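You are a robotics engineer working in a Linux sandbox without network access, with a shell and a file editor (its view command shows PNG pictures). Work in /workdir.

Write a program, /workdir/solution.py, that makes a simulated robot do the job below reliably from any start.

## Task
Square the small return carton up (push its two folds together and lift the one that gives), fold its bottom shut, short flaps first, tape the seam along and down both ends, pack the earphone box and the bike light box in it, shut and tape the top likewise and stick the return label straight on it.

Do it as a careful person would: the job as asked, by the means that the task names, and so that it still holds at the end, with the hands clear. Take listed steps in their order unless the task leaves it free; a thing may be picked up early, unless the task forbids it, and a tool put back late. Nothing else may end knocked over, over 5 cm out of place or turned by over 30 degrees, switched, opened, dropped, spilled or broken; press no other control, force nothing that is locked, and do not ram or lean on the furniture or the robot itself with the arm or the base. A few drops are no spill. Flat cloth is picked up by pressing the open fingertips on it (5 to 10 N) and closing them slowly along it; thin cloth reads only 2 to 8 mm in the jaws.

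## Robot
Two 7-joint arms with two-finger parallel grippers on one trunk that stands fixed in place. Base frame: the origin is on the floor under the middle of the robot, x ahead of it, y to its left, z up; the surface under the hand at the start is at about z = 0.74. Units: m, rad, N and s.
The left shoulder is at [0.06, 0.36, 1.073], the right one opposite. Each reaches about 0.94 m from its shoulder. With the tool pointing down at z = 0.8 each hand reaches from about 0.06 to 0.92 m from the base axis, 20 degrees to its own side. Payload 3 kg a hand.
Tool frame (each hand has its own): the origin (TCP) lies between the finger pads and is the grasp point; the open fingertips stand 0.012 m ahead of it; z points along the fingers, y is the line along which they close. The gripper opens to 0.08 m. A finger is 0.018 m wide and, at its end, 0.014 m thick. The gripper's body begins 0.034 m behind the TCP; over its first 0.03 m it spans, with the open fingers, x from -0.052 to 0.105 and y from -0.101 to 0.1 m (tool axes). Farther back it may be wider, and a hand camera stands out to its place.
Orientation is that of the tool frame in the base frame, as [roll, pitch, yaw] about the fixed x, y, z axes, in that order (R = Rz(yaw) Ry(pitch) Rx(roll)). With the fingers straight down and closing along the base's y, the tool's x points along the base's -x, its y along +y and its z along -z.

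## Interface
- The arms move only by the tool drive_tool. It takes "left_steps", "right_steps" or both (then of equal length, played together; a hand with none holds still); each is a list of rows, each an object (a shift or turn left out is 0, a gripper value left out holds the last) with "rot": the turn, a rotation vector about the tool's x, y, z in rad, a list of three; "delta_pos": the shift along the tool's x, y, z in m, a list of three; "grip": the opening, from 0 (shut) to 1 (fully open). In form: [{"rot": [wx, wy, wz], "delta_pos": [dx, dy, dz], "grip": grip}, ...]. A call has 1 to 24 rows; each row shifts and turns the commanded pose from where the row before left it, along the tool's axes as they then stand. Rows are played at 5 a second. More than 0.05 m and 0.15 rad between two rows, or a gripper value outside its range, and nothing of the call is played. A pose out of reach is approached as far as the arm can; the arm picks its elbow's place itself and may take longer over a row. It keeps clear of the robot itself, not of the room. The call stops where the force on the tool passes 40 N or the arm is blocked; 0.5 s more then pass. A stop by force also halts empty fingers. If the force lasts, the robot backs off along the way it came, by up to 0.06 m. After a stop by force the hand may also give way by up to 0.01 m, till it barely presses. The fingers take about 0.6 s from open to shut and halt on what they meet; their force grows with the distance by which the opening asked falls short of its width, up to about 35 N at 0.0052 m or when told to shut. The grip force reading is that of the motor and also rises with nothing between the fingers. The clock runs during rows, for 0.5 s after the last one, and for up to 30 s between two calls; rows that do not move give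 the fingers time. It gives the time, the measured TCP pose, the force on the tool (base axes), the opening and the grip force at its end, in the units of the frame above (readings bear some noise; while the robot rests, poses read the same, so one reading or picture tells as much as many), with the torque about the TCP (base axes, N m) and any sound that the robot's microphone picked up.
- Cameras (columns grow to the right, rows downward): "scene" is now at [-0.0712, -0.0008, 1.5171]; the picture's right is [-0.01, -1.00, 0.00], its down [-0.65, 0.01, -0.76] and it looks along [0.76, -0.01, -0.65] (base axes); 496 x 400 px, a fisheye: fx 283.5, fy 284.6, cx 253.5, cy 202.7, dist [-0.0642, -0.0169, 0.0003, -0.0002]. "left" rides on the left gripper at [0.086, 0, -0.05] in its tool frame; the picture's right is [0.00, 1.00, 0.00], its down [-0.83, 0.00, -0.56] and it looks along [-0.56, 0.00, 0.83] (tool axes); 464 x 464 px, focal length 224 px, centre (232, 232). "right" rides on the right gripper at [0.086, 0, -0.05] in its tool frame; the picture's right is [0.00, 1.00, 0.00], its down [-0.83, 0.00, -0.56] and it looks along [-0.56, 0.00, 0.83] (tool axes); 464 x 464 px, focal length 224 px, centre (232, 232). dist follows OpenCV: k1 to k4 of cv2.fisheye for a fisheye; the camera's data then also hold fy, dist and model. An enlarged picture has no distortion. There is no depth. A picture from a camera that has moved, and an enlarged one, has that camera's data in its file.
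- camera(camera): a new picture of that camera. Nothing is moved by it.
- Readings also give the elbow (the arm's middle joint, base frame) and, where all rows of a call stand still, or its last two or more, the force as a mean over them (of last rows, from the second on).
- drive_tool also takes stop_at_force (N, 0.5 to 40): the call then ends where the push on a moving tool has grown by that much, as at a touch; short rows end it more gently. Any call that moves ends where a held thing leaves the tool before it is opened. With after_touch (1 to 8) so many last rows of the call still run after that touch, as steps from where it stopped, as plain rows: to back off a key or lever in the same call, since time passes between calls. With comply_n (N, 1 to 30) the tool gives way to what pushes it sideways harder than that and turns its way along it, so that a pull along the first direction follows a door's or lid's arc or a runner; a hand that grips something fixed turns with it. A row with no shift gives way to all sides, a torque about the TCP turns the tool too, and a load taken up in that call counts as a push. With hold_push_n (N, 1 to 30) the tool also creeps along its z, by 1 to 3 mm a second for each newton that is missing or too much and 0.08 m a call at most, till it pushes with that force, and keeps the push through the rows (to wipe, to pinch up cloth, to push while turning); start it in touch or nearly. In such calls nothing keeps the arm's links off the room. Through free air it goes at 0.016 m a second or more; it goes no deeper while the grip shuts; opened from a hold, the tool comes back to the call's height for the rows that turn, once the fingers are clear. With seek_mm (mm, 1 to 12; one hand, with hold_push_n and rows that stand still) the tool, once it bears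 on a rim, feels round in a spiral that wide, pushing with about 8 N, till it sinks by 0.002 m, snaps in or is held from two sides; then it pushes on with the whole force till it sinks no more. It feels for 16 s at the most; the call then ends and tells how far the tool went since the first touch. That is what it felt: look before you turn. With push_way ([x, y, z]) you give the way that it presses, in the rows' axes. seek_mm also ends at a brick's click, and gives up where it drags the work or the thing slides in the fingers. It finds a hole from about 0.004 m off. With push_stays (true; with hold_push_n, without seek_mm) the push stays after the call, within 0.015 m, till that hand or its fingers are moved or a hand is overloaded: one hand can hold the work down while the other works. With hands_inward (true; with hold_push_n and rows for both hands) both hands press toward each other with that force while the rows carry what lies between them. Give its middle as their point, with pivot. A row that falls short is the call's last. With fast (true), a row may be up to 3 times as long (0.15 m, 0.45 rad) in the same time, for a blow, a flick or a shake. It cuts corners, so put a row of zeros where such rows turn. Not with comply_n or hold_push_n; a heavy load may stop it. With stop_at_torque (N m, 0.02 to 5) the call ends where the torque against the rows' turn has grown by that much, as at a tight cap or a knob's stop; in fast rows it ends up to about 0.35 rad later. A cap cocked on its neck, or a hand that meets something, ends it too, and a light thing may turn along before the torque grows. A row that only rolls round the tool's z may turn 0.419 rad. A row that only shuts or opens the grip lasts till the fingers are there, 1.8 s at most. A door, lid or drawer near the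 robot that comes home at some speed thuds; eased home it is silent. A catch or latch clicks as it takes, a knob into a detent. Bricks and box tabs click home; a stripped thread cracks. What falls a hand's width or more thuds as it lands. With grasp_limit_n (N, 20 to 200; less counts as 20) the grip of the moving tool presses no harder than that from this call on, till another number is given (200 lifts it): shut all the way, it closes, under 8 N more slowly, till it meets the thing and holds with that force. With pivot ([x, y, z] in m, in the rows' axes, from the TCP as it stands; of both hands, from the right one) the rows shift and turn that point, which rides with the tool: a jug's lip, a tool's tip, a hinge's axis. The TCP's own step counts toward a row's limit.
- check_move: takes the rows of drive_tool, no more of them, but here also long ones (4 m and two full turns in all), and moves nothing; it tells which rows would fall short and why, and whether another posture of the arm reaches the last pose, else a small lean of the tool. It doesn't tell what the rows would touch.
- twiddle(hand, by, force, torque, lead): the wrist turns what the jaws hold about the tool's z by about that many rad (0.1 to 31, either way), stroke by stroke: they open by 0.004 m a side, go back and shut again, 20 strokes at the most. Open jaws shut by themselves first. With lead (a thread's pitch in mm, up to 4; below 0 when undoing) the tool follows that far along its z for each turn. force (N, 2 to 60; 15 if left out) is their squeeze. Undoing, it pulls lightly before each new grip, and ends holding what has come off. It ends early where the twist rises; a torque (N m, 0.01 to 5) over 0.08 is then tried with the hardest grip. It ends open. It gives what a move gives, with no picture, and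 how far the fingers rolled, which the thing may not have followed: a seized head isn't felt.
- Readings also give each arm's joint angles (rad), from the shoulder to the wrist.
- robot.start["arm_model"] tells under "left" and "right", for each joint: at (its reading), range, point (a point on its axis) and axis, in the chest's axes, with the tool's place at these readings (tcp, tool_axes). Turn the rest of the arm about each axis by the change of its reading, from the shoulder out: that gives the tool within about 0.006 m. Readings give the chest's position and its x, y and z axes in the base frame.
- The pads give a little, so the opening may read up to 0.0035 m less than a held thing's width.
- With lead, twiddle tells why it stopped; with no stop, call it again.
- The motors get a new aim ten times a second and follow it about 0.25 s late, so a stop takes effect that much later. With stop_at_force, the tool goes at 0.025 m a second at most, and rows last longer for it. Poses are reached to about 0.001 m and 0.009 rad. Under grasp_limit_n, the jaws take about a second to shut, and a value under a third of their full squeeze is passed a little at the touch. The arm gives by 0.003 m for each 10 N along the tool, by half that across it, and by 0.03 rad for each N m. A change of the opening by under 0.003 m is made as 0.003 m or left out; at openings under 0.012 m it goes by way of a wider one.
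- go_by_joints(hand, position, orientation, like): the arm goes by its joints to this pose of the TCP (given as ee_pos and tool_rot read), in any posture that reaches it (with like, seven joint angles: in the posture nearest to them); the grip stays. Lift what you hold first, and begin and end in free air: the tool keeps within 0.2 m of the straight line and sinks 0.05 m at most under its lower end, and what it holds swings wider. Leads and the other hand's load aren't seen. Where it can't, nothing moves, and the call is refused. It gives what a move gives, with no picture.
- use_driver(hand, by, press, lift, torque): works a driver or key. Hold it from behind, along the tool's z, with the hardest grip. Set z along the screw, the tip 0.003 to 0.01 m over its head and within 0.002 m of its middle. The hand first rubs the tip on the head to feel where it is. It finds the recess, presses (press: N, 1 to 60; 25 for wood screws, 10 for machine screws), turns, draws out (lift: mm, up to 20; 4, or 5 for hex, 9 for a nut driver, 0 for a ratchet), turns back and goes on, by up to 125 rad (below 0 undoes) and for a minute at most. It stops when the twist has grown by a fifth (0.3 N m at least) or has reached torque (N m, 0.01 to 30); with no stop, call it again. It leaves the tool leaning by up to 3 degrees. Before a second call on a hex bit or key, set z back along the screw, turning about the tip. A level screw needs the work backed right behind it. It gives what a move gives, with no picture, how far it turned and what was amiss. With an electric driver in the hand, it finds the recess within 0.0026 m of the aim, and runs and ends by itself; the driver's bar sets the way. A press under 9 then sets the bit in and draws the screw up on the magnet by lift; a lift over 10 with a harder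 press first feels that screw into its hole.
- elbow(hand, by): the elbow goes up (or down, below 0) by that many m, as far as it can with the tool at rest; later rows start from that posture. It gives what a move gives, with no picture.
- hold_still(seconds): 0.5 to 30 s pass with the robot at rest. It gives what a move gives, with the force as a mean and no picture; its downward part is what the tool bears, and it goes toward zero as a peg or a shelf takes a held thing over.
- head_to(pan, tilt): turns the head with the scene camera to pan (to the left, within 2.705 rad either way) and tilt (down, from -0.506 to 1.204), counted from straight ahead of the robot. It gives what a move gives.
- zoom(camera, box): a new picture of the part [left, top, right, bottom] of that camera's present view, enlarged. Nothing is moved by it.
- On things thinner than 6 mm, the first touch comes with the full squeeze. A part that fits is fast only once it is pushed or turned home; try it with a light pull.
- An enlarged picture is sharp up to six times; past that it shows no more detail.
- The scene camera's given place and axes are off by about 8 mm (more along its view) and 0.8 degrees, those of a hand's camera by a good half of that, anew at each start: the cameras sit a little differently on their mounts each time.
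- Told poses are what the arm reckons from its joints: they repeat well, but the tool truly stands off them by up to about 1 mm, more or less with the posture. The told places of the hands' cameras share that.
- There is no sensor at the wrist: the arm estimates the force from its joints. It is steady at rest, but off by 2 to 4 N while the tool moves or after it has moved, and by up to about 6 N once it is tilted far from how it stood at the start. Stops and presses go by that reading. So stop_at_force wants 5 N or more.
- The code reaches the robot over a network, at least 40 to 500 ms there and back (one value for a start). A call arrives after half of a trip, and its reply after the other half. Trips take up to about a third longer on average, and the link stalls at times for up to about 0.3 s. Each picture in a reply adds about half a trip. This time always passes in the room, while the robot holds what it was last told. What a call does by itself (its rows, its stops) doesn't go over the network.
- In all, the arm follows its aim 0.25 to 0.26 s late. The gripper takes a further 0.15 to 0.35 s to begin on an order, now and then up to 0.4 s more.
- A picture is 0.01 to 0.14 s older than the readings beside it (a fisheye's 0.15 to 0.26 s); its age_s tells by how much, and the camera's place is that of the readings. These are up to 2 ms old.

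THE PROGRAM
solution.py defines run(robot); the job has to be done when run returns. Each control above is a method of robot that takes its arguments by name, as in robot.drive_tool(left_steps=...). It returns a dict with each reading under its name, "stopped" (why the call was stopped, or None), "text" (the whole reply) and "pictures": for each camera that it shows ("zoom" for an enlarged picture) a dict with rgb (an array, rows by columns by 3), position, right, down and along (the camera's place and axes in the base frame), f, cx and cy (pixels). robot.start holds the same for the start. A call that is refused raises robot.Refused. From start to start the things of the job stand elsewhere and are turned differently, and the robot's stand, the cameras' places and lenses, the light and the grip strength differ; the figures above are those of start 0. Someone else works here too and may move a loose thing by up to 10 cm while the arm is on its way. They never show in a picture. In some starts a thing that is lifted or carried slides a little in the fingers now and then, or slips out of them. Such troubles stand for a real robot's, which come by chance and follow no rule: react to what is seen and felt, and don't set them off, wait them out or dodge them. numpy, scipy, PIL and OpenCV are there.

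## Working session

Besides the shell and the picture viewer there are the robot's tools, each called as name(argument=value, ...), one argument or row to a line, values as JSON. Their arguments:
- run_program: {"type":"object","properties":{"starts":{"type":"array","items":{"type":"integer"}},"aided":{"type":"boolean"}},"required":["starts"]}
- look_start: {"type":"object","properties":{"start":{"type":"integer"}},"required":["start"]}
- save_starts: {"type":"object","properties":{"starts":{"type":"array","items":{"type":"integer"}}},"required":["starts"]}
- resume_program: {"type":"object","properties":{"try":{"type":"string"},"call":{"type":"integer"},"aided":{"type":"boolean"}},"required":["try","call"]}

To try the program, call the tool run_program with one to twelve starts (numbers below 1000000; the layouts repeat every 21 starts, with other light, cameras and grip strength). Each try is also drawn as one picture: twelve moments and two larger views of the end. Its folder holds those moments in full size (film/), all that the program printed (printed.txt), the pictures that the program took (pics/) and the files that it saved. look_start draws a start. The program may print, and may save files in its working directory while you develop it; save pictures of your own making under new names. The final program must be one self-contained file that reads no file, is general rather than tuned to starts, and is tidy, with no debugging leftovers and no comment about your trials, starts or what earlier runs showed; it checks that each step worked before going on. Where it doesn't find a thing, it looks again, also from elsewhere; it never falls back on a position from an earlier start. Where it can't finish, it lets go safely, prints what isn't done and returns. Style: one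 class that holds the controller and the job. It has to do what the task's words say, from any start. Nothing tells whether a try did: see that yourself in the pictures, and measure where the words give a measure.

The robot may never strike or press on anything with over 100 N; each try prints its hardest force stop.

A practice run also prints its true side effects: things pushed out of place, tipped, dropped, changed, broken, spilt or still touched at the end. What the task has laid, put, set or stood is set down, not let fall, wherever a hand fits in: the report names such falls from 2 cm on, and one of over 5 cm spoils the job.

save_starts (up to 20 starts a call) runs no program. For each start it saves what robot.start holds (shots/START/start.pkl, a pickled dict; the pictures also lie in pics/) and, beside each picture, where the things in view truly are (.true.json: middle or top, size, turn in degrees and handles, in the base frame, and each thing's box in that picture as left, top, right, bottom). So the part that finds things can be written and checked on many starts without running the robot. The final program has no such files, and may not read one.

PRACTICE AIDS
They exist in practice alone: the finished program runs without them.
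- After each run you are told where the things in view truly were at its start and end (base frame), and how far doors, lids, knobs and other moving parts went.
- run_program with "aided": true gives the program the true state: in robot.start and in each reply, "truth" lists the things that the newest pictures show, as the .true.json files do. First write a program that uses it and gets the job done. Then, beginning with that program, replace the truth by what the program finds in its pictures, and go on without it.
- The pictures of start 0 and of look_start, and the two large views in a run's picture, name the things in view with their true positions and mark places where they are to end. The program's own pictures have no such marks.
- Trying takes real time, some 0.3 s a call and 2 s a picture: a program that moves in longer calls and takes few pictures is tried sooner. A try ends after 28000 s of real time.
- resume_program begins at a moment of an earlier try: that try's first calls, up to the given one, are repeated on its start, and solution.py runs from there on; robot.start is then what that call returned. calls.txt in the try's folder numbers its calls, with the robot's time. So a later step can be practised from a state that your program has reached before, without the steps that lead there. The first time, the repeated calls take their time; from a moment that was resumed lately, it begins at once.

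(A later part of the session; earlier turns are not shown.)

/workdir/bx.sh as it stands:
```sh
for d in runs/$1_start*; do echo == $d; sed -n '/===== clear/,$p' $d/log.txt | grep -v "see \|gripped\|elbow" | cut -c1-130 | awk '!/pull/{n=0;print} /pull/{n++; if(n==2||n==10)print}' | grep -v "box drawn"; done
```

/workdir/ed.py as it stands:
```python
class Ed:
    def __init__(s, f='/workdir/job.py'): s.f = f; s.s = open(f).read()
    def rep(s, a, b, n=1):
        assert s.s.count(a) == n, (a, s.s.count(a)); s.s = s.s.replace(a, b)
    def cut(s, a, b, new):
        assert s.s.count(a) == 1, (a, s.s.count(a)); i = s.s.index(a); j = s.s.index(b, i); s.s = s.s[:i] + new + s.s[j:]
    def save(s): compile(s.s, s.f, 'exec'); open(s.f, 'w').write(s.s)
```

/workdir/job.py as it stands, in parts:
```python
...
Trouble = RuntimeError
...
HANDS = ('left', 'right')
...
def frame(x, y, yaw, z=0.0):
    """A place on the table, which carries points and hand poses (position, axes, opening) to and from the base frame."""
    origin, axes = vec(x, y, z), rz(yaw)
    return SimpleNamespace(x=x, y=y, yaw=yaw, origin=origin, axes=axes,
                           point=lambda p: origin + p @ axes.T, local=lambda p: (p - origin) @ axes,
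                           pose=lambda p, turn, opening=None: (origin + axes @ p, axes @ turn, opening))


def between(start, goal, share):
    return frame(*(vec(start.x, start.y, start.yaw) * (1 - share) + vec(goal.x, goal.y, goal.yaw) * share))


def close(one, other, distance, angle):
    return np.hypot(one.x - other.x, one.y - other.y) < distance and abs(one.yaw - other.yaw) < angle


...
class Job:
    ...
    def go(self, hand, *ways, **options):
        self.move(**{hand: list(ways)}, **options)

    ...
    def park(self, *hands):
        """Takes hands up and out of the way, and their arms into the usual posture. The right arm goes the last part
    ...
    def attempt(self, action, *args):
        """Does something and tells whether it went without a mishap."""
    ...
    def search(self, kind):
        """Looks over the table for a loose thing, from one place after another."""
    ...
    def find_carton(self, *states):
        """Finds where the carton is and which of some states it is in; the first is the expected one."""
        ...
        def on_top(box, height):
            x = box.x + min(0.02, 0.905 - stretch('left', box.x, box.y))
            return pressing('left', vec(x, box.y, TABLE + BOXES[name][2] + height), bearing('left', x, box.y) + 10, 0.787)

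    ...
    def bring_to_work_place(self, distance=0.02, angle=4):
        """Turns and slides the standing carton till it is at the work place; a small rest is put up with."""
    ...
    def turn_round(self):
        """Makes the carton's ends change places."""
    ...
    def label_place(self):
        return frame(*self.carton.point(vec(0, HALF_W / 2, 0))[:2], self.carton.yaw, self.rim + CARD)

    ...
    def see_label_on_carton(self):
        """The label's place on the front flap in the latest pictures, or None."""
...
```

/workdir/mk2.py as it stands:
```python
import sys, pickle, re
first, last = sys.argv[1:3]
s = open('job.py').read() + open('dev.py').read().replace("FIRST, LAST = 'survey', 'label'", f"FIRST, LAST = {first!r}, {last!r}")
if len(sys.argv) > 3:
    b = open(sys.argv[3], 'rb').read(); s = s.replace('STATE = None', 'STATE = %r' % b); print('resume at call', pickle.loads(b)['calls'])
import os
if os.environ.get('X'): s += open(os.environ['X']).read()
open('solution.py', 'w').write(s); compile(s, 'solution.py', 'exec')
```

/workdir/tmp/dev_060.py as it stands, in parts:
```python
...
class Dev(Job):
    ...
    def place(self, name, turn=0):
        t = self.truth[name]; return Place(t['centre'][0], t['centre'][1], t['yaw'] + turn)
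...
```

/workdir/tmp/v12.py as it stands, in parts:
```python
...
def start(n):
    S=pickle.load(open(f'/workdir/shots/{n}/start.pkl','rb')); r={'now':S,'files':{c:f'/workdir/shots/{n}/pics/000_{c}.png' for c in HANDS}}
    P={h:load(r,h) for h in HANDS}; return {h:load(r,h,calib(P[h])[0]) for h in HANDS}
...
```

run_program(
  starts=[10,3,31,24,36],
  aided=true,
)

```text
start 10: the program ran to its end; ended at 119 s after 88 calls; force stops 0; side effects: none; picture: runs/090_start10/film.png
truly, at the start (base frame, m): earphone box middle [0.776, 0.346, 0.757], turned -1.0 degrees; small return carton inside top [0.685, 0.118, 0.818], turned -106.0 degrees; bike light box middle [0.922, 0.302, 0.76], turned 164.0 degrees; return label middle [0.749, -0.492, 0.815], turned -74.0 degrees; red tape gun middle [0.76, -0.252, 0.769], turned 4.0 degrees; small return carton left bottom flap middle [0.656, 0.163, 0.748], turned to 0.0 degrees (shut 90.0, open 0.0); small return carton right wall middle [0.675, -0.072, 0.744], turned to 2.0 degrees (shut 90.0, open 0.0); small return carton front bottom flap middle [0.643, 0.13, 0.742], turned to 0.0 degrees (shut 90.0, open 0.0); small return carton right bottom flap middle [0.596, -0.049, 0.744], turned to -0.0 degrees (shut 90.0, open 0.0); small return carton back wall middle [0.685, -0.038, 0.751], turned to 178.0 degrees (shut 90.0, open 0.0); small return carton back top flap middle [0.768, -0.061, 0.751], turned to 0.0 degrees (shut 90.0, open 0.0); small return carton back bottom flap middle [0.602, -0.014, 0.751], turned to 0.0 degrees (shut 90.0, open 0.0); small return carton left wall middle [0.735, 0.14, 0.748], turned to 2.0 degrees (shut 90.0, open 0.0); label feeder middle [0.781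, -0.482, 0.777], turned -74.0 degrees
truly, at the end (base frame, m): earphone box middle [0.63, 0.445, 0.757], turned 0.0 degrees; small return carton inside top [0.685, 0.118, 0.818], turned -106.0 degrees; bike light box middle [0.76, 0.445, 0.76], turned 180.0 degrees; return label middle [0.749, -0.492, 0.815], turned -74.0 degrees
truly, parts that move: small return carton left bottom flap turns from 90 (shut) to 0 (open) degrees: 0 at the start, 0 to 0 on the way, 0 at the end; small return carton right wall turns from 90 (shut) to 0 (open) degrees: 2 at the start, 2 to 2 on the way, 2 at the end; small return carton front bottom flap turns from 90 (shut) to 0 (open) degrees: 0 at the start, 0 to 0 on the way, 0 at the end; small return carton right bottom flap turns from 90 (shut) to 0 (open) degrees: -0 at the start, -0 to -0 on the way, -0 at the end; small return carton back wall turns from 90 (shut) to 0 (open) degrees: 178 at the start, 178 to 178 on the way, 178 at the end; small return carton back top flap turns from 90 (shut) to 0 (open) degrees: 0 at the start, 0 to 0 on the way, 0 at the end; small return carton back bottom flap turns from 90 (shut) to 0 (open) degrees: 0 at the start, 0 to 0 on the way, 0 at the end; small return carton left wall turns from 90 (shut) to 0 (open) degrees: 2 at the start, 2 to 2 on the way, 2 at the end
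DONE up to clear

start 3: the program ran to its end; ended at 184 s after 136 calls; force stops 1, the hardest at 40 N; side effects: none; picture: runs/090_start3/film.png
truly, at the start (base frame, m): earphone box middle [0.612, 0.407, 0.757], turned 27.0 degrees; small return carton inside top [0.653, 0.105, 0.818], turned -90.0 degrees; bike light box middle [0.892, 0.083, 0.76], turned -93.0 degrees; return label middle [0.738, -0.425, 0.815], turned -90.0 degrees; red tape gun middle [0.719, -0.262, 0.769], turned 0.0 degrees; small return carton back bottom flap middle [0.609, -0.045, 0.751], turned to 0.0 degrees (shut 90.0, open 0.0); small return carton back wall middle [0.695, -0.045, 0.751], turned to 178.0 degrees (shut 90.0, open 0.0); small return carton left bottom flap middle [0.613, 0.14, 0.748], turned to 0.0 degrees (shut 90.0, open 0.0); small return carton back top flap middle [0.781, -0.045, 0.751], turned to 0.0 degrees (shut 90.0, open 0.0); small return carton front bottom flap middle [0.609, 0.105, 0.742], turned to 0.0 degrees (shut 90.0, open 0.0); label feeder middle [0.771, -0.425, 0.777], turned -90.0 degrees; small return carton left wall middle [0.695, 0.14, 0.748], turned to 2.0 degrees (shut 90.0, open 0.0); small return carton left top flap middle [0.777, 0.14, 0.748], turned to 0.0 degrees (shut 90.0, open 0.0); small return carton front top flap middle [0.781, 0.105, 0.742], turned to 0.0 degrees (shut 90.0, open 0.0)
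truly, at the end (base frame, m): earphone box middle [0.629, 0.445, 0.757], turned 0.0 degrees; small return carton inside top [0.626, 0.097, 0.818], turned -79.0 degrees; bike light box middle [0.759, 0.446, 0.76], turned 0.0 degrees; return label middle [0.738, -0.425, 0.815], turned -90.0 degrees
truly, parts that move: small return carton back bottom flap turns from 90 (shut) to 0 (open) degrees: 0 at the start, 0 to 0 on the way, 0 at the end; small return carton back wall turns from 90 (shut) to 0 (open) degrees: 178 at the start, 178 to 178 on the way, 178 at the end; small return carton left bottom flap turns from 90 (shut) to 0 (open) degrees: 0 at the start, 0 to 0 on the way, 0 at the end; small return carton back top flap turns from 90 (shut) to 0 (open) degrees: 0 at the start, 0 to 0 on the way, 0 at the end; small return carton front bottom flap turns from 90 (shut) to 0 (open) degrees: 0 at the start, 0 to 0 on the way, 0 at the end; small return carton left wall turns from 90 (shut) to 0 (open) degrees: 2 at the start, 2 to 2 on the way, 2 at the end; small return carton left top flap turns from 90 (shut) to 0 (open) degrees: 0 at the start, 0 to 0 on the way, 0 at the end; small return carton front top flap turns from 90 (shut) to 0 (open) degrees: 0 at the start, 0 to 0 on the way, 0 at the end
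Mishap: stopped in row 2 (left hand): the force on the tool passed its limit at 40 N (the readings are from after the stop); the commanded pose is now the measured one
DONE up to clear

start 31: the program ran to its end; ended at 132 s after 88 calls; force stops 0; side effects: none; picture: runs/090_start31/film.png
truly, at the start (base frame, m): earphone box middle [0.776, 0.346, 0.757], turned -1.0 degrees; small return carton inside top [0.685, 0.118, 0.818], turned -106.0 degrees; bike light box middle [0.922, 0.302, 0.76], turned 164.0 degrees; return label middle [0.749, -0.492, 0.815], turned -74.0 degrees; small return carton right bottom flap middle [0.596, -0.049, 0.744], turned to -0.0 degrees (shut 90.0, open 0.0); small return carton back bottom flap middle [0.602, -0.014, 0.751], turned to 0.0 degrees (shut 90.0, open 0.0); small return carton right wall middle [0.675, -0.072, 0.744], turned to 2.0 degrees (shut 90.0, open 0.0); small return carton back wall middle [0.685, -0.038, 0.751], turned to 178.0 degrees (shut 90.0, open 0.0); small return carton left bottom flap middle [0.656, 0.163, 0.748], turned to 0.0 degrees (shut 90.0, open 0.0); red tape gun middle [0.76, -0.252, 0.769], turned 4.0 degrees; small return carton front bottom flap middle [0.643, 0.13, 0.742], turned to 0.0 degrees (shut 90.0, open 0.0); small return carton back top flap middle [0.768, -0.061, 0.751], turned to 0.0 degrees (shut 90.0, open 0.0); small return carton left wall middle [0.735, 0.14, 0.748], turned to 2.0 degrees (shut 90.0, open 0.0); label feeder middle [0.781, -0.482, 0.777], turned -74.0 degrees; small return carton left top flap middle [0.815, 0.118, 0.748], turned to 0.0 degrees (shut 90.0, open 0.0)
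truly, at the end (base frame, m): earphone box middle [0.63, 0.446, 0.757], turned 0.0 degrees; small return carton inside top [0.685, 0.118, 0.818], turned -106.0 degrees; bike light box middle [0.76, 0.447, 0.76], turned -180.0 degrees; return label middle [0.749, -0.492, 0.815], turned -74.0 degrees
truly, parts that move: small return carton right bottom flap turns from 90 (shut) to 0 (open) degrees: -0 at the start, -0 to -0 on the way, -0 at the end; small return carton back bottom flap turns from 90 (shut) to 0 (open) degrees: 0 at the start, 0 to 0 on the way, 0 at the end; small return carton right wall turns from 90 (shut) to 0 (open) degrees: 2 at the start, 2 to 2 on the way, 2 at the end; small return carton back wall turns from 90 (shut) to 0 (open) degrees: 178 at the start, 178 to 178 on the way, 178 at the end; small return carton left bottom flap turns from 90 (shut) to 0 (open) degrees: 0 at the start, 0 to 0 on the way, 0 at the end; small return carton front bottom flap turns from 90 (shut) to 0 (open) degrees: 0 at the start, 0 to 0 on the way, 0 at the end; small return carton back top flap turns from 90 (shut) to 0 (open) degrees: 0 at the start, 0 to 0 on the way, 0 at the end; small return carton left wall turns from 90 (shut) to 0 (open) degrees: 2 at the start, 2 to 2 on the way, 2 at the end
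DONE up to clear

start 24: the program ran to its end; ended at 141 s after 92 calls; force stops 0; side effects: none; picture: runs/090_start24/film.png
truly, at the start (base frame, m): earphone box middle [0.612, 0.407, 0.757], turned 27.0 degrees; small return carton inside top [0.653, 0.105, 0.818], turned -90.0 degrees; bike light box middle [0.892, 0.083, 0.76], turned -93.0 degrees; return label middle [0.738, -0.425, 0.815], turned -90.0 degrees; red tape gun middle [0.719, -0.262, 0.769], turned 0.0 degrees; small return carton back bottom flap middle [0.609, -0.045, 0.751], turned to 0.0 degrees (shut 90.0, open 0.0); small return carton back wall middle [0.695, -0.045, 0.751], turned to 178.0 degrees (shut 90.0, open 0.0); small return carton left bottom flap middle [0.613, 0.14, 0.748], turned to 0.0 degrees (shut 90.0, open 0.0); small return carton front bottom flap middle [0.609, 0.105, 0.742], turned to 0.0 degrees (shut 90.0, open 0.0); small return carton back top flap middle [0.781, -0.045, 0.751], turned to 0.0 degrees (shut 90.0, open 0.0); label feeder middle [0.771, -0.425, 0.777], turned -90.0 degrees; small return carton left wall middle [0.695, 0.14, 0.748], turned to 2.0 degrees (shut 90.0, open 0.0)
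truly, at the end (base frame, m): earphone box middle [0.63, 0.446, 0.757], turned 0.0 degrees; small return carton inside top [0.629, 0.101, 0.818], turned -79.0 degrees; bike light box middle [0.759, 0.446, 0.76], turned 0.0 degrees; return label middle [0.738, -0.425, 0.815], turned -90.0 degrees
truly, parts that move: small return carton back bottom flap turns from 90 (shut) to 0 (open) degrees: 0 at the start, 0 to 0 on the way, 0 at the end; small return carton back wall turns from 90 (shut) to 0 (open) degrees: 178 at the start, 178 to 178 on the way, 178 at the end; small return carton left bottom flap turns from 90 (shut) to 0 (open) degrees: 0 at the start, 0 to 0 on the way, 0 at the end; small return carton front bottom flap turns from 90 (shut) to 0 (open) degrees: 0 at the start, 0 to 0 on the way, 0 at the end; small return carton back top flap turns from 90 (shut) to 0 (open) degrees: 0 at the start, 0 to 0 on the way, 0 at the end; small return carton left wall turns from 90 (shut) to 0 (open) degrees: 2 at the start, 2 to 2 on the way, 2 at the end; small return carton left top flap turns from 90 (shut) to 0 (open) degrees: 0 at the start, 0 to 0 on the way, 0 at the end; small return carton front top flap turns from 90 (shut) to 0 (open) degrees: 0 at the start, 0 to 0 on the way, -0 at the end
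DONE up to clear

start 36: the program ran to its end; ended at 126 s after 87 calls; force stops 0; side effects: none; picture: runs/090_start36/film.png
truly, at the start (base frame, m): earphone box middle [0.685, 0.417, 0.757], turned -38.0 degrees; small return carton inside top [0.617, 0.176, 0.818], turned -85.0 degrees; bike light box middle [0.935, 0.289, 0.76], turned 127.0 degrees; return label middle [0.759, -0.404, 0.815], turned -98.0 degrees; small return carton left bottom flap middle [0.573, 0.207, 0.748], turned to 0.0 degrees (shut 90.0, open 0.0); small return carton back bottom flap middle [0.587, 0.023, 0.751], turned to 0.0 degrees (shut 90.0, open 0.0); small return carton front bottom flap middle [0.573, 0.172, 0.742], turned to 0.0 degrees (shut 90.0, open 0.0); small return carton left wall middle [0.655, 0.215, 0.748], turned to 2.0 degrees (shut 90.0, open 0.0); small return carton back wall middle [0.673, 0.031, 0.751], turned to 178.0 degrees (shut 90.0, open 0.0); small return carton left top flap middle [0.737, 0.223, 0.748], turned to 0.0 degrees (shut 90.0, open 0.0); small return carton back top flap middle [0.759, 0.039, 0.751], turned to 0.0 degrees (shut 90.0, open 0.0); red tape gun middle [0.813, -0.191, 0.769], turned 10.0 degrees; small return carton front top flap middle [0.745, 0.189, 0.742], turned to 0.0 degrees (shut 90.0, open 0.0)
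truly, at the end (base frame, m): earphone box middle [0.631, 0.464, 0.757], turned 0.0 degrees; small return carton inside top [0.61, 0.172, 0.818], turned -82.0 degrees; bike light box middle [0.76, 0.464, 0.76], turned 180.0 degrees; return label middle [0.759, -0.404, 0.815], turned -98.0 degrees; small return carton left bottom flap middle [0.565, 0.201, 0.748], turned to 0.0 degrees (shut 90.0, open 0.0); small return carton front bottom flap middle [0.567, 0.166, 0.742], turned to 0.0 degrees (shut 90.0, open 0.0); small return carton left wall middle [0.647, 0.213, 0.748], turned to 2.0 degrees (shut 90.0, open 0.0)
truly, parts that move: small return carton left bottom flap turns from 90 (shut) to 0 (open) degrees: 0 at the start, 0 to 0 on the way, 0 at the end; small return carton back bottom flap turns from 90 (shut) to 0 (open) degrees: 0 at the start, 0 to 0 on the way, 0 at the end; small return carton front bottom flap turns from 90 (shut) to 0 (open) degrees: 0 at the start, 0 to 0 on the way, 0 at the end; small return carton left wall turns from 90 (shut) to 0 (open) degrees: 2 at the start, 2 to 2 on the way, 2 at the end; small return carton back wall turns from 90 (shut) to 0 (open) degrees: 178 at the start, 178 to 178 on the way, 178 at the end; small return carton left top flap turns from 90 (shut) to 0 (open) degrees: 0 at the start, 0 to 0 on the way, 0 at the end; small return carton back top flap turns from 90 (shut) to 0 (open) degrees: 0 at the start, 0 to 0 on the way, 0 at the end; small return carton front top flap turns from 90 (shut) to 0 (open) degrees: 0 at the start, 0 to 0 on the way, -0 at the end
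DONE up to clear
```

```bash
cd /workdir && ./bx.sh 090
```

```text
== runs/090_start10
===== clear call 24 clock 26.1
  > move_box ('earphone box',) #26
  > draw_box_nearer ('bike light box',) #42
[67 #47] box pressed: l e[-0.1 -0.   2.1] F[ 0. -1.  7.] w0.0
[70 #51] pull [([0.903, 0.302, 0.76], 162.0, 0)]: l e[0.1 0.2 2.2] F[ 3. -0.  5.] w0.0
[80 #67] pull [([0.825, 0.303, 0.76], 149.0, 0)]: l e[-0.6 -0.6  2. ] F[2. 2. 6.] w0.0
  > move_box ('bike light box',) #73
END 119.1 6.033774112
== runs/090_start24
===== clear call 24 clock 31.7
  > move_box ('earphone box',) #26
  > draw_box_nearer ('bike light box',) #46
[79 #51] box pressed: l e[ 0.4 -0.9  3.8] F[-2. -1.  7.] w0.0
[83 #55] pull [([0.878, 0.116, 0.76], -93.0, 1)]: l e[ 0.3 -0.8  3.8] F[-0. -2.  5.] w0.0
[98 #71] pull [([0.829, 0.25, 0.76], -69.0, 0)]: l e[ 0.7 -0.9  3.7] F[ 1. -2.  6.] w0.0
  > move_box ('bike light box',) #77
END 141.3 5.760603952
== runs/090_start3
===== clear call 24 clock 25.1
  > move_box ('earphone box',) #26
  > draw_box_nearer ('bike light box',) #42
[66 #47] box pressed: l e[-0.  -0.9  3.6] F[-1.  2.  4.] w0.0
[69 #51] pull [([0.877, 0.1, 0.76], -92.0, 1)]: l e[-0.5 -2.1  3.4] F[ 2. -0.  4.] w0.0
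[81 #67] pull [([0.855, 0.147, 0.76], -82.0, 0)]: l e[-0.7 -1.2  0.3] F[ 1. -0. -2.] w0.0
  > draw_box_nearer ('bike light box',) #73
[104 #78] box pressed: l e[0.9 0.9 3.9] F[-2.  1.  6.] w0.4
[106 #82] pull [([0.85, 0.158, 0.76], -80.0, 1)]: l e[ 0.9 -0.7  3.8] F[-0. -0.  6.] w0.0
   !! 83 stopped in row 2 (left hand): the force on the tool passed its limit at 40 N (the readings are from after the stop); the 
   !! MISHAP stopped in row 2 (left hand): the force on the tool passed its limit at 40 N (the readings are from after the stop); 
  > draw_box_nearer ('bike light box',) #90
[132 #95] box pressed: l e[0.6 0.3 4.1] F[-1.  2.  6.] w0.4
[134 #99] pull [([0.847, 0.167, 0.761], -77.0, 2)]: l e[ 0.4 -1.   4. ] F[ 1. -0.  7.] w0.0
[144 #115] pull [([0.83, 0.239, 0.76], -65.0, 0)]: l e[ 0.6 -1.4  4. ] F[ 1. -2.  8.] w0.0
  > move_box ('bike light box',) #121
END 184.0 7.653386253
== runs/090_start31
===== clear call 24 clock 29.2
  > move_box ('earphone box',) #26
  > draw_box_nearer ('bike light box',) #42
[73 #47] box pressed: l e[0.2 1.  3.4] F[-1. -1.  4.] w0.0
[76 #51] pull [([0.901, 0.302, 0.76], 152.0, 0)]: l e[1.2 0.7 3.6] F[ 4. -2.  2.] w0.0
[88 #67] pull [([0.822, 0.305, 0.76], 141.0, 0)]: l e[1.1 0.6 3.6] F[ 3. -0.  5.] w0.0
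  > move_box ('bike light box',) #73
END 131.4 5.459336601
== runs/090_start36
===== clear call 23 clock 26.6
  > move_box ('earphone box',) #25
  > draw_box_nearer ('bike light box',) #41
[70 #46] box pressed: l e[ 1.  -1.7  4.1] F[-4.  0.  6.] w0.0
[72 #50] pull [([0.914, 0.288, 0.76], 128.0, 0)]: l e[ 1.3 -1.8  4.2] F[ 2. -1.  6.] w0.0
[84 #66] pull [([0.824, 0.289, 0.76], 128.0, 0)]: l e[ 1.8 -1.9  4.1] F[1. 1. 5.] w0.0
  > move_box ('bike light box',) #72
END 125.6 5.67488219
```

```bash
cd /workdir && cat > tmp/e1.py <<'EOF'
import sys; sys.path.insert(0,'/workdir')
from ed import Ed
e = Ed()
e.rep('''        goal = frame(0.82, max(start.y, 0.26), 0)
''','''        path = [frame(start.x + (0.82 - start.x) * share ** 3, start.y + max(0.0, 0.3 - start.y) * share, 0)
                for share in np.linspace(0.1, 1, 10)]
''')
e.rep('''*[on_top(between(start, goal, share), -0.004) for share in np.linspace(0.1, 1, 10)], step=0.012, rest=1)''','''*[on_top(place, -0.004) for place in path], step=0.012, rest=1)''')
e.rep("self.go('left', on_top(goal, 0.08), step=0.02)","self.go('left', on_top(path[-1], 0.08), step=0.02)")
e.cut('    def label_carton(self):','    # ---------------------------------------------------------------- the job','''    def lay_label(self):
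        """Sees to it that the label lies on the carton, and gives its place."""
        for _ in range(3):
            self.bring_to_work_place(0.02, 7)
            self.search('label')
            self.attempt(self.stick_label)
            label = self.see_label_on_carton()
            if label:
                return label
        raise Trouble('the label cannot be stuck on')

    def label_carton(self):
        if not self.front_is_left:
            self.turn_round()
        label = self.lay_label()
        for _ in range(4):
            pressed = self.attempt(self.press_label, label)
            label = self.see_label_on_carton()
            if not label or not close(label, self.label_place(), 0.02, 8):
                raise Trouble('the label does not sit straight')
            if pressed:
                self.park(*HANDS)
                return
        raise Trouble('the label cannot be pressed on')

''')
e.rep('''        """The label's place on the front flap in the latest pictures, or None."""
''','''        """Looks at the carton and gives the label's place on its front flap, or None."""
        self.find_carton()
''')
e.save()
EOF
python3 tmp/e1.py; python3 mk2.py survey label; sed -n 1112,1560p job.py
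```

```text
    def gun_crowding(self):
        """How far the gun's handle has to come to the left for the palm to clear the label feeder."""
        feeder = self.things['label'].point(block(np.linspace(-0.05, 0.093, 15), span(0.059), (0,)))
        feeder = self.things['tape gun'].local(feeder)
        beside = feeder[abs(feeder[:, 0] - GUN_GRIP[0]) < 0.04, 1]
        return max(0.0, beside.max(initial=-1.0) - GUN_GRIP[1] + 0.114)

    @staticmethod
    def on_handle(gun, height=0.0, opening=None):
        """The right hand's pose on the handle of a lying gun, or above it."""
        return gun.pose(GUN_GRIP + up(height), down(180), opening)

    def find_gun(self):
        """Hovers over the gun and gives its place."""
        def hover(gun):
            if self.rests['tape gun'] != 'flat' or not close(gun, self.gun_home, 0.06, 25):
                raise Trouble('the tape gun does not lie in its place')
            self.go('right', self.on_handle(gun, 0.09, 0.08), rest=2)

        self.park('right')
        return self.approach('tape gun', hover)

    def grip_gun(self):
        """Grips the gun's handle; where the feeder leaves the palm no room, the fingers first draw it aside."""
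        gun = self.find_gun()
        for _ in range(3):
            shift = min(self.gun_crowding(), 0.025)
            if shift < 0.007:
                break
            self.things['tape gun'] = frame(*gun.point(vec(0, shift, 0))[:2], gun.yaw)
            self.go('right', *[self.on_handle(self.things['tape gun'], height) for height in (0.04, 0)], step=0.015, rest=1)
            self.go('right', *[(*self.aim['right'], width) for width in np.linspace(0.08, 0.02, 13)], rest=3, grasp_limit_n=200)
            self.report('gun drawn aside')
            self.let_gun_go()
            gun = self.find_gun()
        self.go('right', self.on_handle(gun, 0.04, 0.05), self.on_handle(gun), step=0.015, rest=1)
        self.grip('right', 0.0, limit=200)
        self.gun_slide = np.zeros(2)
        self.report('gun gripped')
        if abs(self.opening('right') - HANDLE_WIDTH) > 0.004:
            raise Trouble('the tape gun is not in the hand')

    def let_gun_go(self):
        self.carried = None
        self.grip('right', 0.05)
        self.shift('right', up(0.09), step=0.03)

    def straighten_gun(self):
        self.grip_gun()
        self.go('right', self.on_handle(self.gun_home, 0.002), step=0.008, turn=0.06, rest=1)
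        self.let_gun_go()

    def measure_gun_slide(self):
        """Sees how far the handle has slid toward the fingertips and pivoted between the pads."""
        picture = self.picture('right')

        def shape(slide, pivot, along):
            return [picture.tcp + (handle_solid() @ down(180) @ ry(pivot).T + vec(along, 0, slide)) @ picture.tool.T]

        values, quality = fit([(picture, lambda rgb: np.clip(2.4 * tint(rgb, 'tape gun'), -0.3, 1.3), shape)],
                              (*self.gun_slide, -0.008), (0.005, 15, 0.01), (0.012, 0.008, 0.005, 0.003, 0.002), 0.004)
        if quality > 0.4:
            self.gun_slide = values[:2]
        self.report('gun slide %s %.2f' % (np.round(values * [1000, 1, 1000], 1), quality))

    def with_gun(self, p, axes, opening=None):
        """The hand's pose that puts the gun where a hand at the given pose would have it if it had not slid."""
        slide, pivot = self.gun_slide
        axes = axes @ ry(-pivot)
        return p - slide * axes[:, 2], axes, opening

    @staticmethod
    def gun_axes(turn):
        """The hand's axes some way through the turn of 120 degrees that takes the gun from lying to upright. The gun's
        weight stays behind its roller and toward its side plate, so that it would fall flat."""
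        spin, late = Rotation.from_matrix(GUN_UPRIGHT @ down(180).T).as_rotvec(degrees=True), max(0, turn - 50)
        return rz(-0.45 * late) @ turning(spin * turn / 120) @ down(180) @ rz(-0.42 * late)

    def gun_raising(self, gun):
        """Poses that turn a lying gun nearly upright while its head, too heavy for the grip, slides on the table."""
        head = gun.point(GUN_GRIP + down(180) @ ROLLER) * vec(1, 1, 0)
        poses = [self.on_handle(gun)[:2]]
        for turn, share in zip((2, 6, 12, 20, 30, 40, 50, 60, 70, 80, GUN_LEAN), (0, 0, 0.03, 0.15, 0.35, 0.55, 0.75, 0.9, 1, 1, 1)):
            axes = rz(gun.yaw * (1 - share)) @ self.gun_axes(turn)
            lean = np.hypot(*axes[:2, 2])
            height = max(-0.029 * axes[2, 2] + 0.006 * lean, -0.025 * axes[2, 2] + ROLLER_R * lean)
            poses.append((head + vec((0.78 - head[0]) * share, 0, TABLE + height + 0.001) - axes @ ROLLER, axes))
        return poses

    def take_gun(self):
        self.grip_gun()
        self.carried = SimpleNamespace(hand='right', set_down=self.lay_gun_down)
        self.go('right', *self.gun_raising(self.things['tape gun'])[1:], step=0.02, turn=0.1)
        self.shift('right', up(0.03), step=0.015, rest=2)
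        self.measure_gun_slide()
        if np.any(abs(self.gun_slide) > (0.009, 4.5)):
            raise Trouble('the tape gun has slid in the fingers')

    def lay_gun_down(self):
        """Lays the gun in its place, from the air or from wherever the hand is in raising it."""
        p, axes = self.gun_raising(self.gun_home)[-1]
        if self.aim['right'][0][2] > p[2] + 0.01:
            self.go('right', (p + up(0.03), axes), step=0.03, turn=0.12, rest=2)
            self.measure_gun_slide()
        poses = [self.with_gun(*pose) for pose in self.gun_raising(self.gun_home)]
        self.go('right', *[pose for pose in poses[:0:-1] if pose[0][2] < self.aim['right'][0][2] + 0.005], poses[0],
                step=0.02, turn=0.1, rest=1)
        self.report('gun back')
        self.let_gun_go()
        self.things['tape gun'] = self.gun_home

    def reach_over(self, pose, side):
        """Takes the right hand from its parking pose to where it stands off a pose along its fingers."""
        p, axes, opening = pose
        self.go('right', (vec(0.6, p[1], 1.08), down(90 + side / 2), opening), (p - 0.1 * axes[:, 2] + up(0.03), axes), slack=0.04)

    def draw_gun_by_head(self):
        """Takes a gun that stands on its roll by its raised head and draws it nearer."""
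        gun = self.things['tape gun']
        p, axes, _ = grip = gun.pose(RAISED_HEAD, down(0), 0.08)
        self.reach_over(grip, gun.yaw % 360)
        self.go('right', grip, step=0.01, rest=1, slack=0.02)
        self.grip('right', 0.0, limit=30)
        self.report('gun gripped by its head')
        self.go('right', (vec(0.69, max(p[1] - 0.1, self.gun_home.y), p[2]), axes), step=0.012, rest=1)
        self.grip('right', 0.08)
        self.shift('right', up(0.08))

    def topple_gun(self):
        """Tips a standing gun onto its side plate: off its rim with a rising push, off its edge by bearing on its top."""
        gun, rest = self.things['tape gun'], self.rests['tape gun']
        roll, side = gun_parts(rest)[1], wrap(gun.yaw + 90, 180, 250)
        if rest == 'on its rim':
            way = roll.mean(0) + np.array([(0, 0.058, 0.008), (0, 0.042, 0.008), (0, 0.002, 0.054), (0, -0.035, 0.054)])
        else:
            foot, top = vec(roll[:, 0].mean(), -0.007, TABLE - 0.005), up(roll[:, 2].max() - TABLE)
            way = [foot + top + up(0.02)] + [foot + rx(-angle) @ top for angle in range(0, 49, 4)]
        poses = [pressing('right', gun.point(point), side) for point in way]
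        self.reach_over(poses[0], side)
        self.go('right', *poses, step=0.008, slack=0.04)
        self.shift('right', -0.08 * poses[-1][1][:, 2], slack=0.04)

    def drag_gun(self, goal):
        """Presses on the roll of the lying gun and slides it to a place; its handle swings round away from the feeder."""
        gun, rest = self.things['tape gun'], self.rests['tape gun']
        roll, turn = gun_parts(rest)[1], wrap(goal.yaw - gun.yaw, 360, 130 if rest == 'flat' else -60)
        (x, y, _), (goal_x, goal_y, _) = gun.point(roll.mean(0)), goal.point(roll.mean(0))
        side = bearing('right', x, y) + (360 if turn < 25 or stretch('right', x, y) > 0.85 else 180)
        off_middle = np.interp(stretch('right', x, y), [0.89, 0.918, 0.938, 1.0], [0, 0.028, 0.028, 0.09])
        if off_middle > 0.055:
            raise Trouble('the tape gun lies out of reach')
        start, end = frame(x - off_middle, y, side), frame(goal_x, goal_y, min(side + turn, 392))

        def on_roll(place, height):
            lean = np.clip((stretch('right', place.x, place.y) - 0.76) / 0.0026, 0, 68)
            axes = down(place.yaw, lean * cos(place.yaw - bearing('right', place.x, place.y)))
            tip = place.point(up(roll[:, 2].max() + height + np.interp(lean, [0, 35, 68], [0, 0.004, -0.005])))
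            return tip - TIP * axes[:, 2], axes, np.interp(off_middle, [0.028, 0.04], [0.055, 0.012])

        self.reach_over(on_roll(start, 0.025), side)
        self.go('right', on_roll(start, 0.025), step=0.02, slack=0.04)
        self.go('right', on_roll(start, -0.006), step=0.005, rest=2, slack=0.04)
        self.report('gun pressed')
        self.go('right', *[on_roll(between(start, end, share), -0.006) for share in np.linspace(0.1, 1, 10)], step=0.012, turn=0.08)
        self.report('gun drawn')
        self.shift('right', up(0.04) - 0.06 * self.aim['right'][1][:, 2], step=0.02, slack=0.04)

    def turn_gun_over(self):
        """Takes an upturned gun by the end of its handle, lets it hang and lays it down on its other side."""
        gun, head = self.things['tape gun'], frame(0.84, self.gun_home.y + 0.025, 0)

        def on_end(height):
            return gun.pose(UPTURNED_GRIP + up(height), down(180), 0.06)

        def over_head(angle, lift=0.0):
            tilt = np.interp(angle, [10, 35, 90], [-35, -60, 0])
            return head.pose(vec(-0.28 * sin(angle), 0, TABLE + 0.029 + 0.265 * cos(angle) + lift), down(180, tilt))

        self.reach_over(on_end(0), 180)
        self.go('right', on_end(0), step=0.015, rest=1)
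        self.grip('right', 0.0, limit=20)
        self.report('gun gripped by its end')
        if abs(self.opening('right') - HANDLE_WIDTH) > 0.004:
            raise Trouble('the tape gun is not in the hand')
        self.go('right', (vec(0.72, head.y, TABLE + 0.31), down(180)), over_head(10, 0.02), step=0.02, turn=0.1)
        self.report('gun hangs')
        self.go('right', *[over_head(angle) for angle in range(10, 91, 10)], step=0.02, turn=0.1, rest=1)
        self.report('gun turned over')
        self.let_gun_go()

    def tidy_gun(self):
        """Sees to it that the gun lies in its place, also after a fall, and tells whether it does."""
        home, work = self.gun_home, self.work_place()
        for tries_left in range(20, -1, -1):
            seen = self.attempt(self.search, 'tape gun')
            gun, rest = self.things['tape gun'], self.rests['tape gun']
            if seen and rest == 'flat' and close(gun, home, 0.02, 8):
                return True
            room = np.clip(gun.y + 0.22, work.y + 0.13, 0.23)
            lane = frame(0.73 if rest == 'flat' else 0.68, home.y + 0.03, 0)
            if not tries_left:
                break
            elif seen and rest == 'flat' and close(gun, home, 0.05, 20) and abs(home.local(gun.point(GUN_GRIP))[1]) < 0.03:
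                self.attempt(self.straighten_gun)
            elif self.carton.y < room - 0.03:
                self.attempt(self.slide_carton, frame(*work.point(vec(0, room - work.y, 0))[:2], work.yaw))
            elif not seen:
                break
            elif rest == 'flat':
                self.attempt(self.drag_gun, home if abs(gun.yaw - home.yaw) < 25 or close(gun, lane, 0.02, 360) else lane)
            elif rest == 'on its rim' and stretch('right', gun.x, gun.y) > 0.85 and abs(gun.yaw) > 75:
                self.attempt(self.draw_gun_by_head)
            elif rest != 'on its back':
                self.attempt(self.topple_gun)
            elif close(gun, lane, 0.035, 20):
                self.attempt(self.turn_gun_over)
            else:
                self.attempt(self.drag_gun, lane)
            self.find_carton()
        print('The tape gun is not back in its place.')
        return False

    # ---------------------------------------------------------------- taping

    def roller(self, x, z, slant, y=0.0):
        """The right hand's pose with the gun's roller over the seam; slant leans the handle toward the robot."""
        axes = ry(-slant) @ GUN_UPRIGHT
        return self.with_gun(*self.at(*(vec(x, y, z) - axes @ ROLLER), axes))

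    def steadying(self, x, y, z, lean):
        """The open left hand leaning out beside the carton, with its upper fingertip over a point of the top."""
        axes = down(180) @ rx(lean)
        return self.at(*(vec(x, y, CARD + z) - axes @ vec(0, -0.04, TIP)), axes, 0.08)

    def steady_carton(self):
        self.go('left', self.steadying(0.03, 0.14, 0.05, 50), self.steadying(0.03, 0.056, 0.015, 50), step=0.03)
        self.go('left', self.steadying(0.03, 0.056, -0.009, 50), step=0.005, rest=2)

    def load(self):
        """The force on the gun in the carton's axes, and its torque about the fingers."""
        return np.append(self.force('right') @ self.carton.axes, self.now['right_torque'] @ self.axes('right')[:, 2])

    def roll(self, stops, inward, push, depth, tries):
        """Rolls along one face through stops (x, z, slant), keeping up a push. Where no tape is heard to run onto bare
        card, it goes back and presses harder. Gives the depth that the push needed, or None if the tape did not take."""
        across = inward[0] < 0
        give = 0.0017 if across else 0.0005

        def pose(stop, deep):
            return self.roller(*(vec(*stop[:2]) + deep * inward), stop[2])

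        def missing():
            load = self.load() - self.idle_load
            return push - (load[3] / ROLLER[0] if across else -load[[0, 2]] @ inward)

        for _ in range(3 if across else 8):
            self.go('right', pose(stops[0], depth), step=0.004, rest=3)
            self.report('press %.4f %.1f' % (depth, push - missing()))
            if missing() < 0.15 * push:
                break
            depth += min(0.8 * give * missing(), 0.004)
        for start, end in zip(stops, stops[1:]):
            middle = (vec(*start[:2]) + end[:2]) / 2
            for attempt in range(tries):
                if attempt:
                    self.go('right', pose(end, depth - 0.012), pose(start, depth - 0.012), step=0.006)
                    depth += 0.002
                    self.go('right', pose(start, depth), step=0.004, rest=1)
                self.heard = ''
                self.go('right', pose(end, depth), step=0.005, turn=0.05, rest=3)
                self.report('roll %s %.4f %.1f %s' % (np.round(end, 3), depth, push - missing(), self.heard))
                if 'rip' in self.heard or any(np.linalg.norm(middle - spot) < 0.02 for spot in self.taped_spots):
                    self.taped_spots.append(middle)
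                    depth += np.clip(0.5 * give * missing(), -0.002, 0.002)
                    break
            else:
                return None
        return depth

    def tape_far_end(self, first):
        """Tapes up the far end and round its edge, and tells whether the tape took."""
        wall, top = HALF_L + CARD + ROLLER_R, CARD + ROLLER_R
        self.go('right', self.roller(wall + 0.012, -TAIL, 6), step=0.02)
        depth = self.roll([(wall, z, 6) for z in (-TAIL, -0.033, -0.009)], vec(-1, 0), 5.6, 0.008, 2)
        if depth is not None:
            self.go('right', *[self.roller(wall - ROLLER_R + (ROLLER_R - depth) * cos(angle), (top - 0.004) * sin(angle), 6)
                               for angle in range(0, 76, 15)], step=0.003)
        self.go('right', self.roller(wall + (0.004 if depth is None else -0.002), top + 0.005, 6),
                self.roller(first, top + 0.005, 0), step=0.006)
        return depth is not None

    def tape_along(self, stops, depth):
        depth = self.roll([(x, CARD + ROLLER_R, slant) for x, slant in stops], vec(0, -1), 8, depth, 5)
        if depth is None:
            raise Trouble('the tape does not take on the seam')
        return depth

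    def tape_near_end(self, depth):
        """Swings the gun round the near edge, tapes down that end and cuts the strip by tipping the gun."""
        self.go('right', *[self.roller(-HALF_L - 0.021 * sin(angle), 0.02 * cos(angle), 6 + angle * 98 / 90)
                           for angle in range(0, 91, 10)], self.roller(-HALF_L - 0.021, -0.009, 104), step=0.005, rest=3)
        self.idle_load = self.load()
        if self.roll([(-HALF_L - CARD - ROLLER_R, z, 104) for z in (-0.009, -0.033, -TAIL)], vec(1, 0), 6.5, depth, 5) is None:
            raise Trouble('the tape does not take on the near end')
        self.taped.add('near end')
        away = [self.roller(np.interp(slant, [24, 35, 55, 80, 104], [-0.2, -0.17, -0.155, -0.145, -0.135]), -TAIL, slant)
                for slant in range(104, 23, -8)] + [self.roller(-0.2, 0.04, 18)]
        for first in range(0, len(away), 4):
            self.go('right', *away[first:first + 4], step=0.02, turn=0.1)
            self.raise_elbow()

    def carrying(self, x, y, z):
        """The right hand's pose with the roller at a point by the carton and the gun leaning toward its flat side."""
        return self.carton.point(vec(x, y, self.rim + z)) - self.gun_axes(GUN_LEAN) @ ROLLER, self.gun_axes(GUN_LEAN)

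    def leave_carton(self):
        self.go('right', self.carrying(0.01, -0.17, 0.03), step=0.03, turn=0.12)
        self.raise_elbow()
        self.lay_gun_down()

    def break_off(self):
        """Lifts the gun clear in the middle of a strip and lays it down."""
        roller = self.carton.local(self.position('right') + self.axes('right') @ ROLLER)
        for _ in range(2):
            self.shift('right', up(self.rim + 0.1 - roller[2]) / 2, step=0.02, slack=1.0)
            self.raise_elbow()
        self.leave_carton()

    def lay_strip(self):
        """Lays one strip: up the far end if the grip is strong enough to press there, along the seam and down the
        near end. A seam that is taped already only gets the last part."""
        whole = 'seam' not in self.taped
        if whole:
            self.hold_flaps_down(-0.04)
        else:
            self.go('left', self.at(-0.02, 0.19, 0.14, down(180), 0.08))
            self.steady_carton()
        self.take_gun()
        first = HALF_L - 0.007 if whole else -0.02
        far_end = whole and 'far end' not in self.taped and self.now['right_finger_force'] > 28
        start = (HALF_L + 0.04, -TAIL, 6) if far_end else (first, 0.03, -8)
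        self.carried.set_down = self.break_off
        self.go('right', self.carrying(HALF_L + 0.06, -0.17, start[1]), self.roller(*start), step=0.03, turn=0.12, rest=3)
        self.idle_load = self.load()
        depth = 0.001
        if whole:
            far_end = far_end and self.tape_far_end(first)
            depth = self.tape_along([(first, 0), (0.08, -4), (0.055, -8)], depth)
            if far_end:
                self.taped.add('far end')
            self.shift('left', up(0.03), step=0.01)
            self.go('left', self.at(-0.04, 0.17, 0.06, down(180)), step=0.03)
            self.steady_carton()
        stops = np.linspace(min(first, 0.055), -HALF_L + 0.004, 6 if whole else 3)
        depth = self.tape_along([(x, np.interp(x, [-0.05, 0.055], [6, -8])) for x in stops], depth)
        self.taped.add('seam')
        self.tape_near_end(depth)
        self.leave_carton()

    def seam_shows_tape(self):
        """Whether the latest pictures show tape along the seam, at the height that it has in the present stance."""
        seam = self.carton.point(block(np.linspace(-0.1, 0.1, 11), span(0.012), (self.rim + CARD,)))
        return max(share_like(picture, 'tape', seam) for picture in self.pictures) > 0.7

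    def view_end(self, way):
        self.park('left')
        self.go('right', self.at(0, 0, 0.16, down(270), 0.08),
                self.at(way * (HALF_L + 0.045), 0, 0.07, down(270 + 90 * way, 25 * (way > 0))), rest=2, slack=1.0)

    def end_shows_tape(self, end):
        """Looks at one end of the carton and tells whether tape runs down its middle."""
        def wall(y):
            points = block((ENDS[end] * (HALF_L + CARD),), span(y), self.rim - np.linspace(0.01, 0.04, 6))
            return tint(colours(picture, self.carton.point(points)[None]), 'tape')

        self.attempt(self.view_end, ENDS[end])
        picture = self.picture('right')
        self.report('packed? %s %s' % (end, np.round(np.percentile(wall(0.008) - np.median(wall(0.052)), [0, 30, 100]), 1)))
        return np.mean(wall(0.008) - np.median(wall(0.052)) > 0.5) > 0.7

    def tape_seam(self):
        self.taped, self.taped_spots = set(), []
        for _ in range(8):
            if {'seam', 'near end'} <= self.taped:
                self.turn_round()
            self.bring_to_work_place()
            self.attempt(self.lay_strip)
            self.find_carton((self.stance, SHUT), (self.stance, FOLDED))
            if not self.seam_shows_tape():
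                self.taped.discard('seam')
            if 'seam' in self.taped:
                self.flaps = SHUT
                self.taped -= {end for end in ENDS if end in self.taped and not self.end_shows_tape(end)}
            self.report('taped %s' % sorted(self.taped))
            gun_in_place = self.tidy_gun()
            if len(self.taped) == 3:
                return
            if not gun_in_place:
                raise Trouble('the tape gun cannot be brought back to its place')
        raise Trouble('the tape does not hold')

    # ---------------------------------------------------------------- turning over and packing

    def flip(self):
        """Clamps the long walls between the fingertips of both hands and turns the carton end over end."""
        start, goal = self.carton, self.work_place()
        low, high, squeeze = TABLE + FLAP + WALL / 2, 0.925, -0.005

        def clamp(place, turn, middle, gap):
            slope = np.interp(turn, [0, 60, 120, 180], [12, 0, 0, -12])
            poses = {}
            for hand in HANDS:
                axes = down(90 * SIDE[hand], slope - 90)
                tip = vec(0, SIDE[hand] * (HALF_W + CARD + gap + 0.009 * abs(sin(slope))), -0.016)
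                poses[hand] = place.pose(up(middle) + ry(turn) @ (tip - TIP * axes[:, 2]), ry(turn) @ axes, 0.08)
            return poses

        self.both({hand: self.at(0, 0.2 * SIDE[hand], 0.12, down(90 * SIDE[hand], -25), 0.08) for hand in HANDS})
        self.both(clamp(start, 0, low + 0.13, 0.05), clamp(start, 0, low, 0.012))
        self.both(clamp(start, 0, low, squeeze), step=0.003, rest=2)
        self.report('clamped')
        if (self.lag('left') - self.lag('right')) @ start.axes[:, 1] < 0.005:
            raise Trouble('the carton is not between the hands')
        self.both(clamp(start, 0, low + 0.015, squeeze), clamp(goal, 0, high, squeeze), step=0.012, rest=2)
        for turns in (range(5, 91, 5), range(95, 181, 5)):
            self.both(*[clamp(goal, turn, high, squeeze) for turn in turns], rest=2)
        low = TABLE + CARD + WALL / 2
        self.both(clamp(goal, 180, low + 0.015, squeeze), step=0.015)
        self.both(clamp(goal, 180, low, squeeze), step=0.004, rest=2)
        self.report('set down')
        self.carton = goal
        self.both(clamp(goal, 180, low, 0.015), step=0.005)
        self.both(clamp(goal, 180, low + 0.04, 0.03), clamp(goal, 180, 1.04, 0.1))
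        for hand in HANDS:
            self.jump(hand, self.parked(hand), HOME[hand])

    def turn_upright(self):
        for _ in range(3):
            self.bring_to_work_place(0.02, 6)
            self.attempt(self.flip)
            self.find_carton()
            if not self.seam_shows_tape():
                self.stance, self.flaps = 'upright', OPEN
                self.find_carton()
                return
        raise Trouble('the carton cannot be turned upright')

    def spread_long_flaps(self):
        """Bends both long flaps outward so that a hand fits into the carton."""
```

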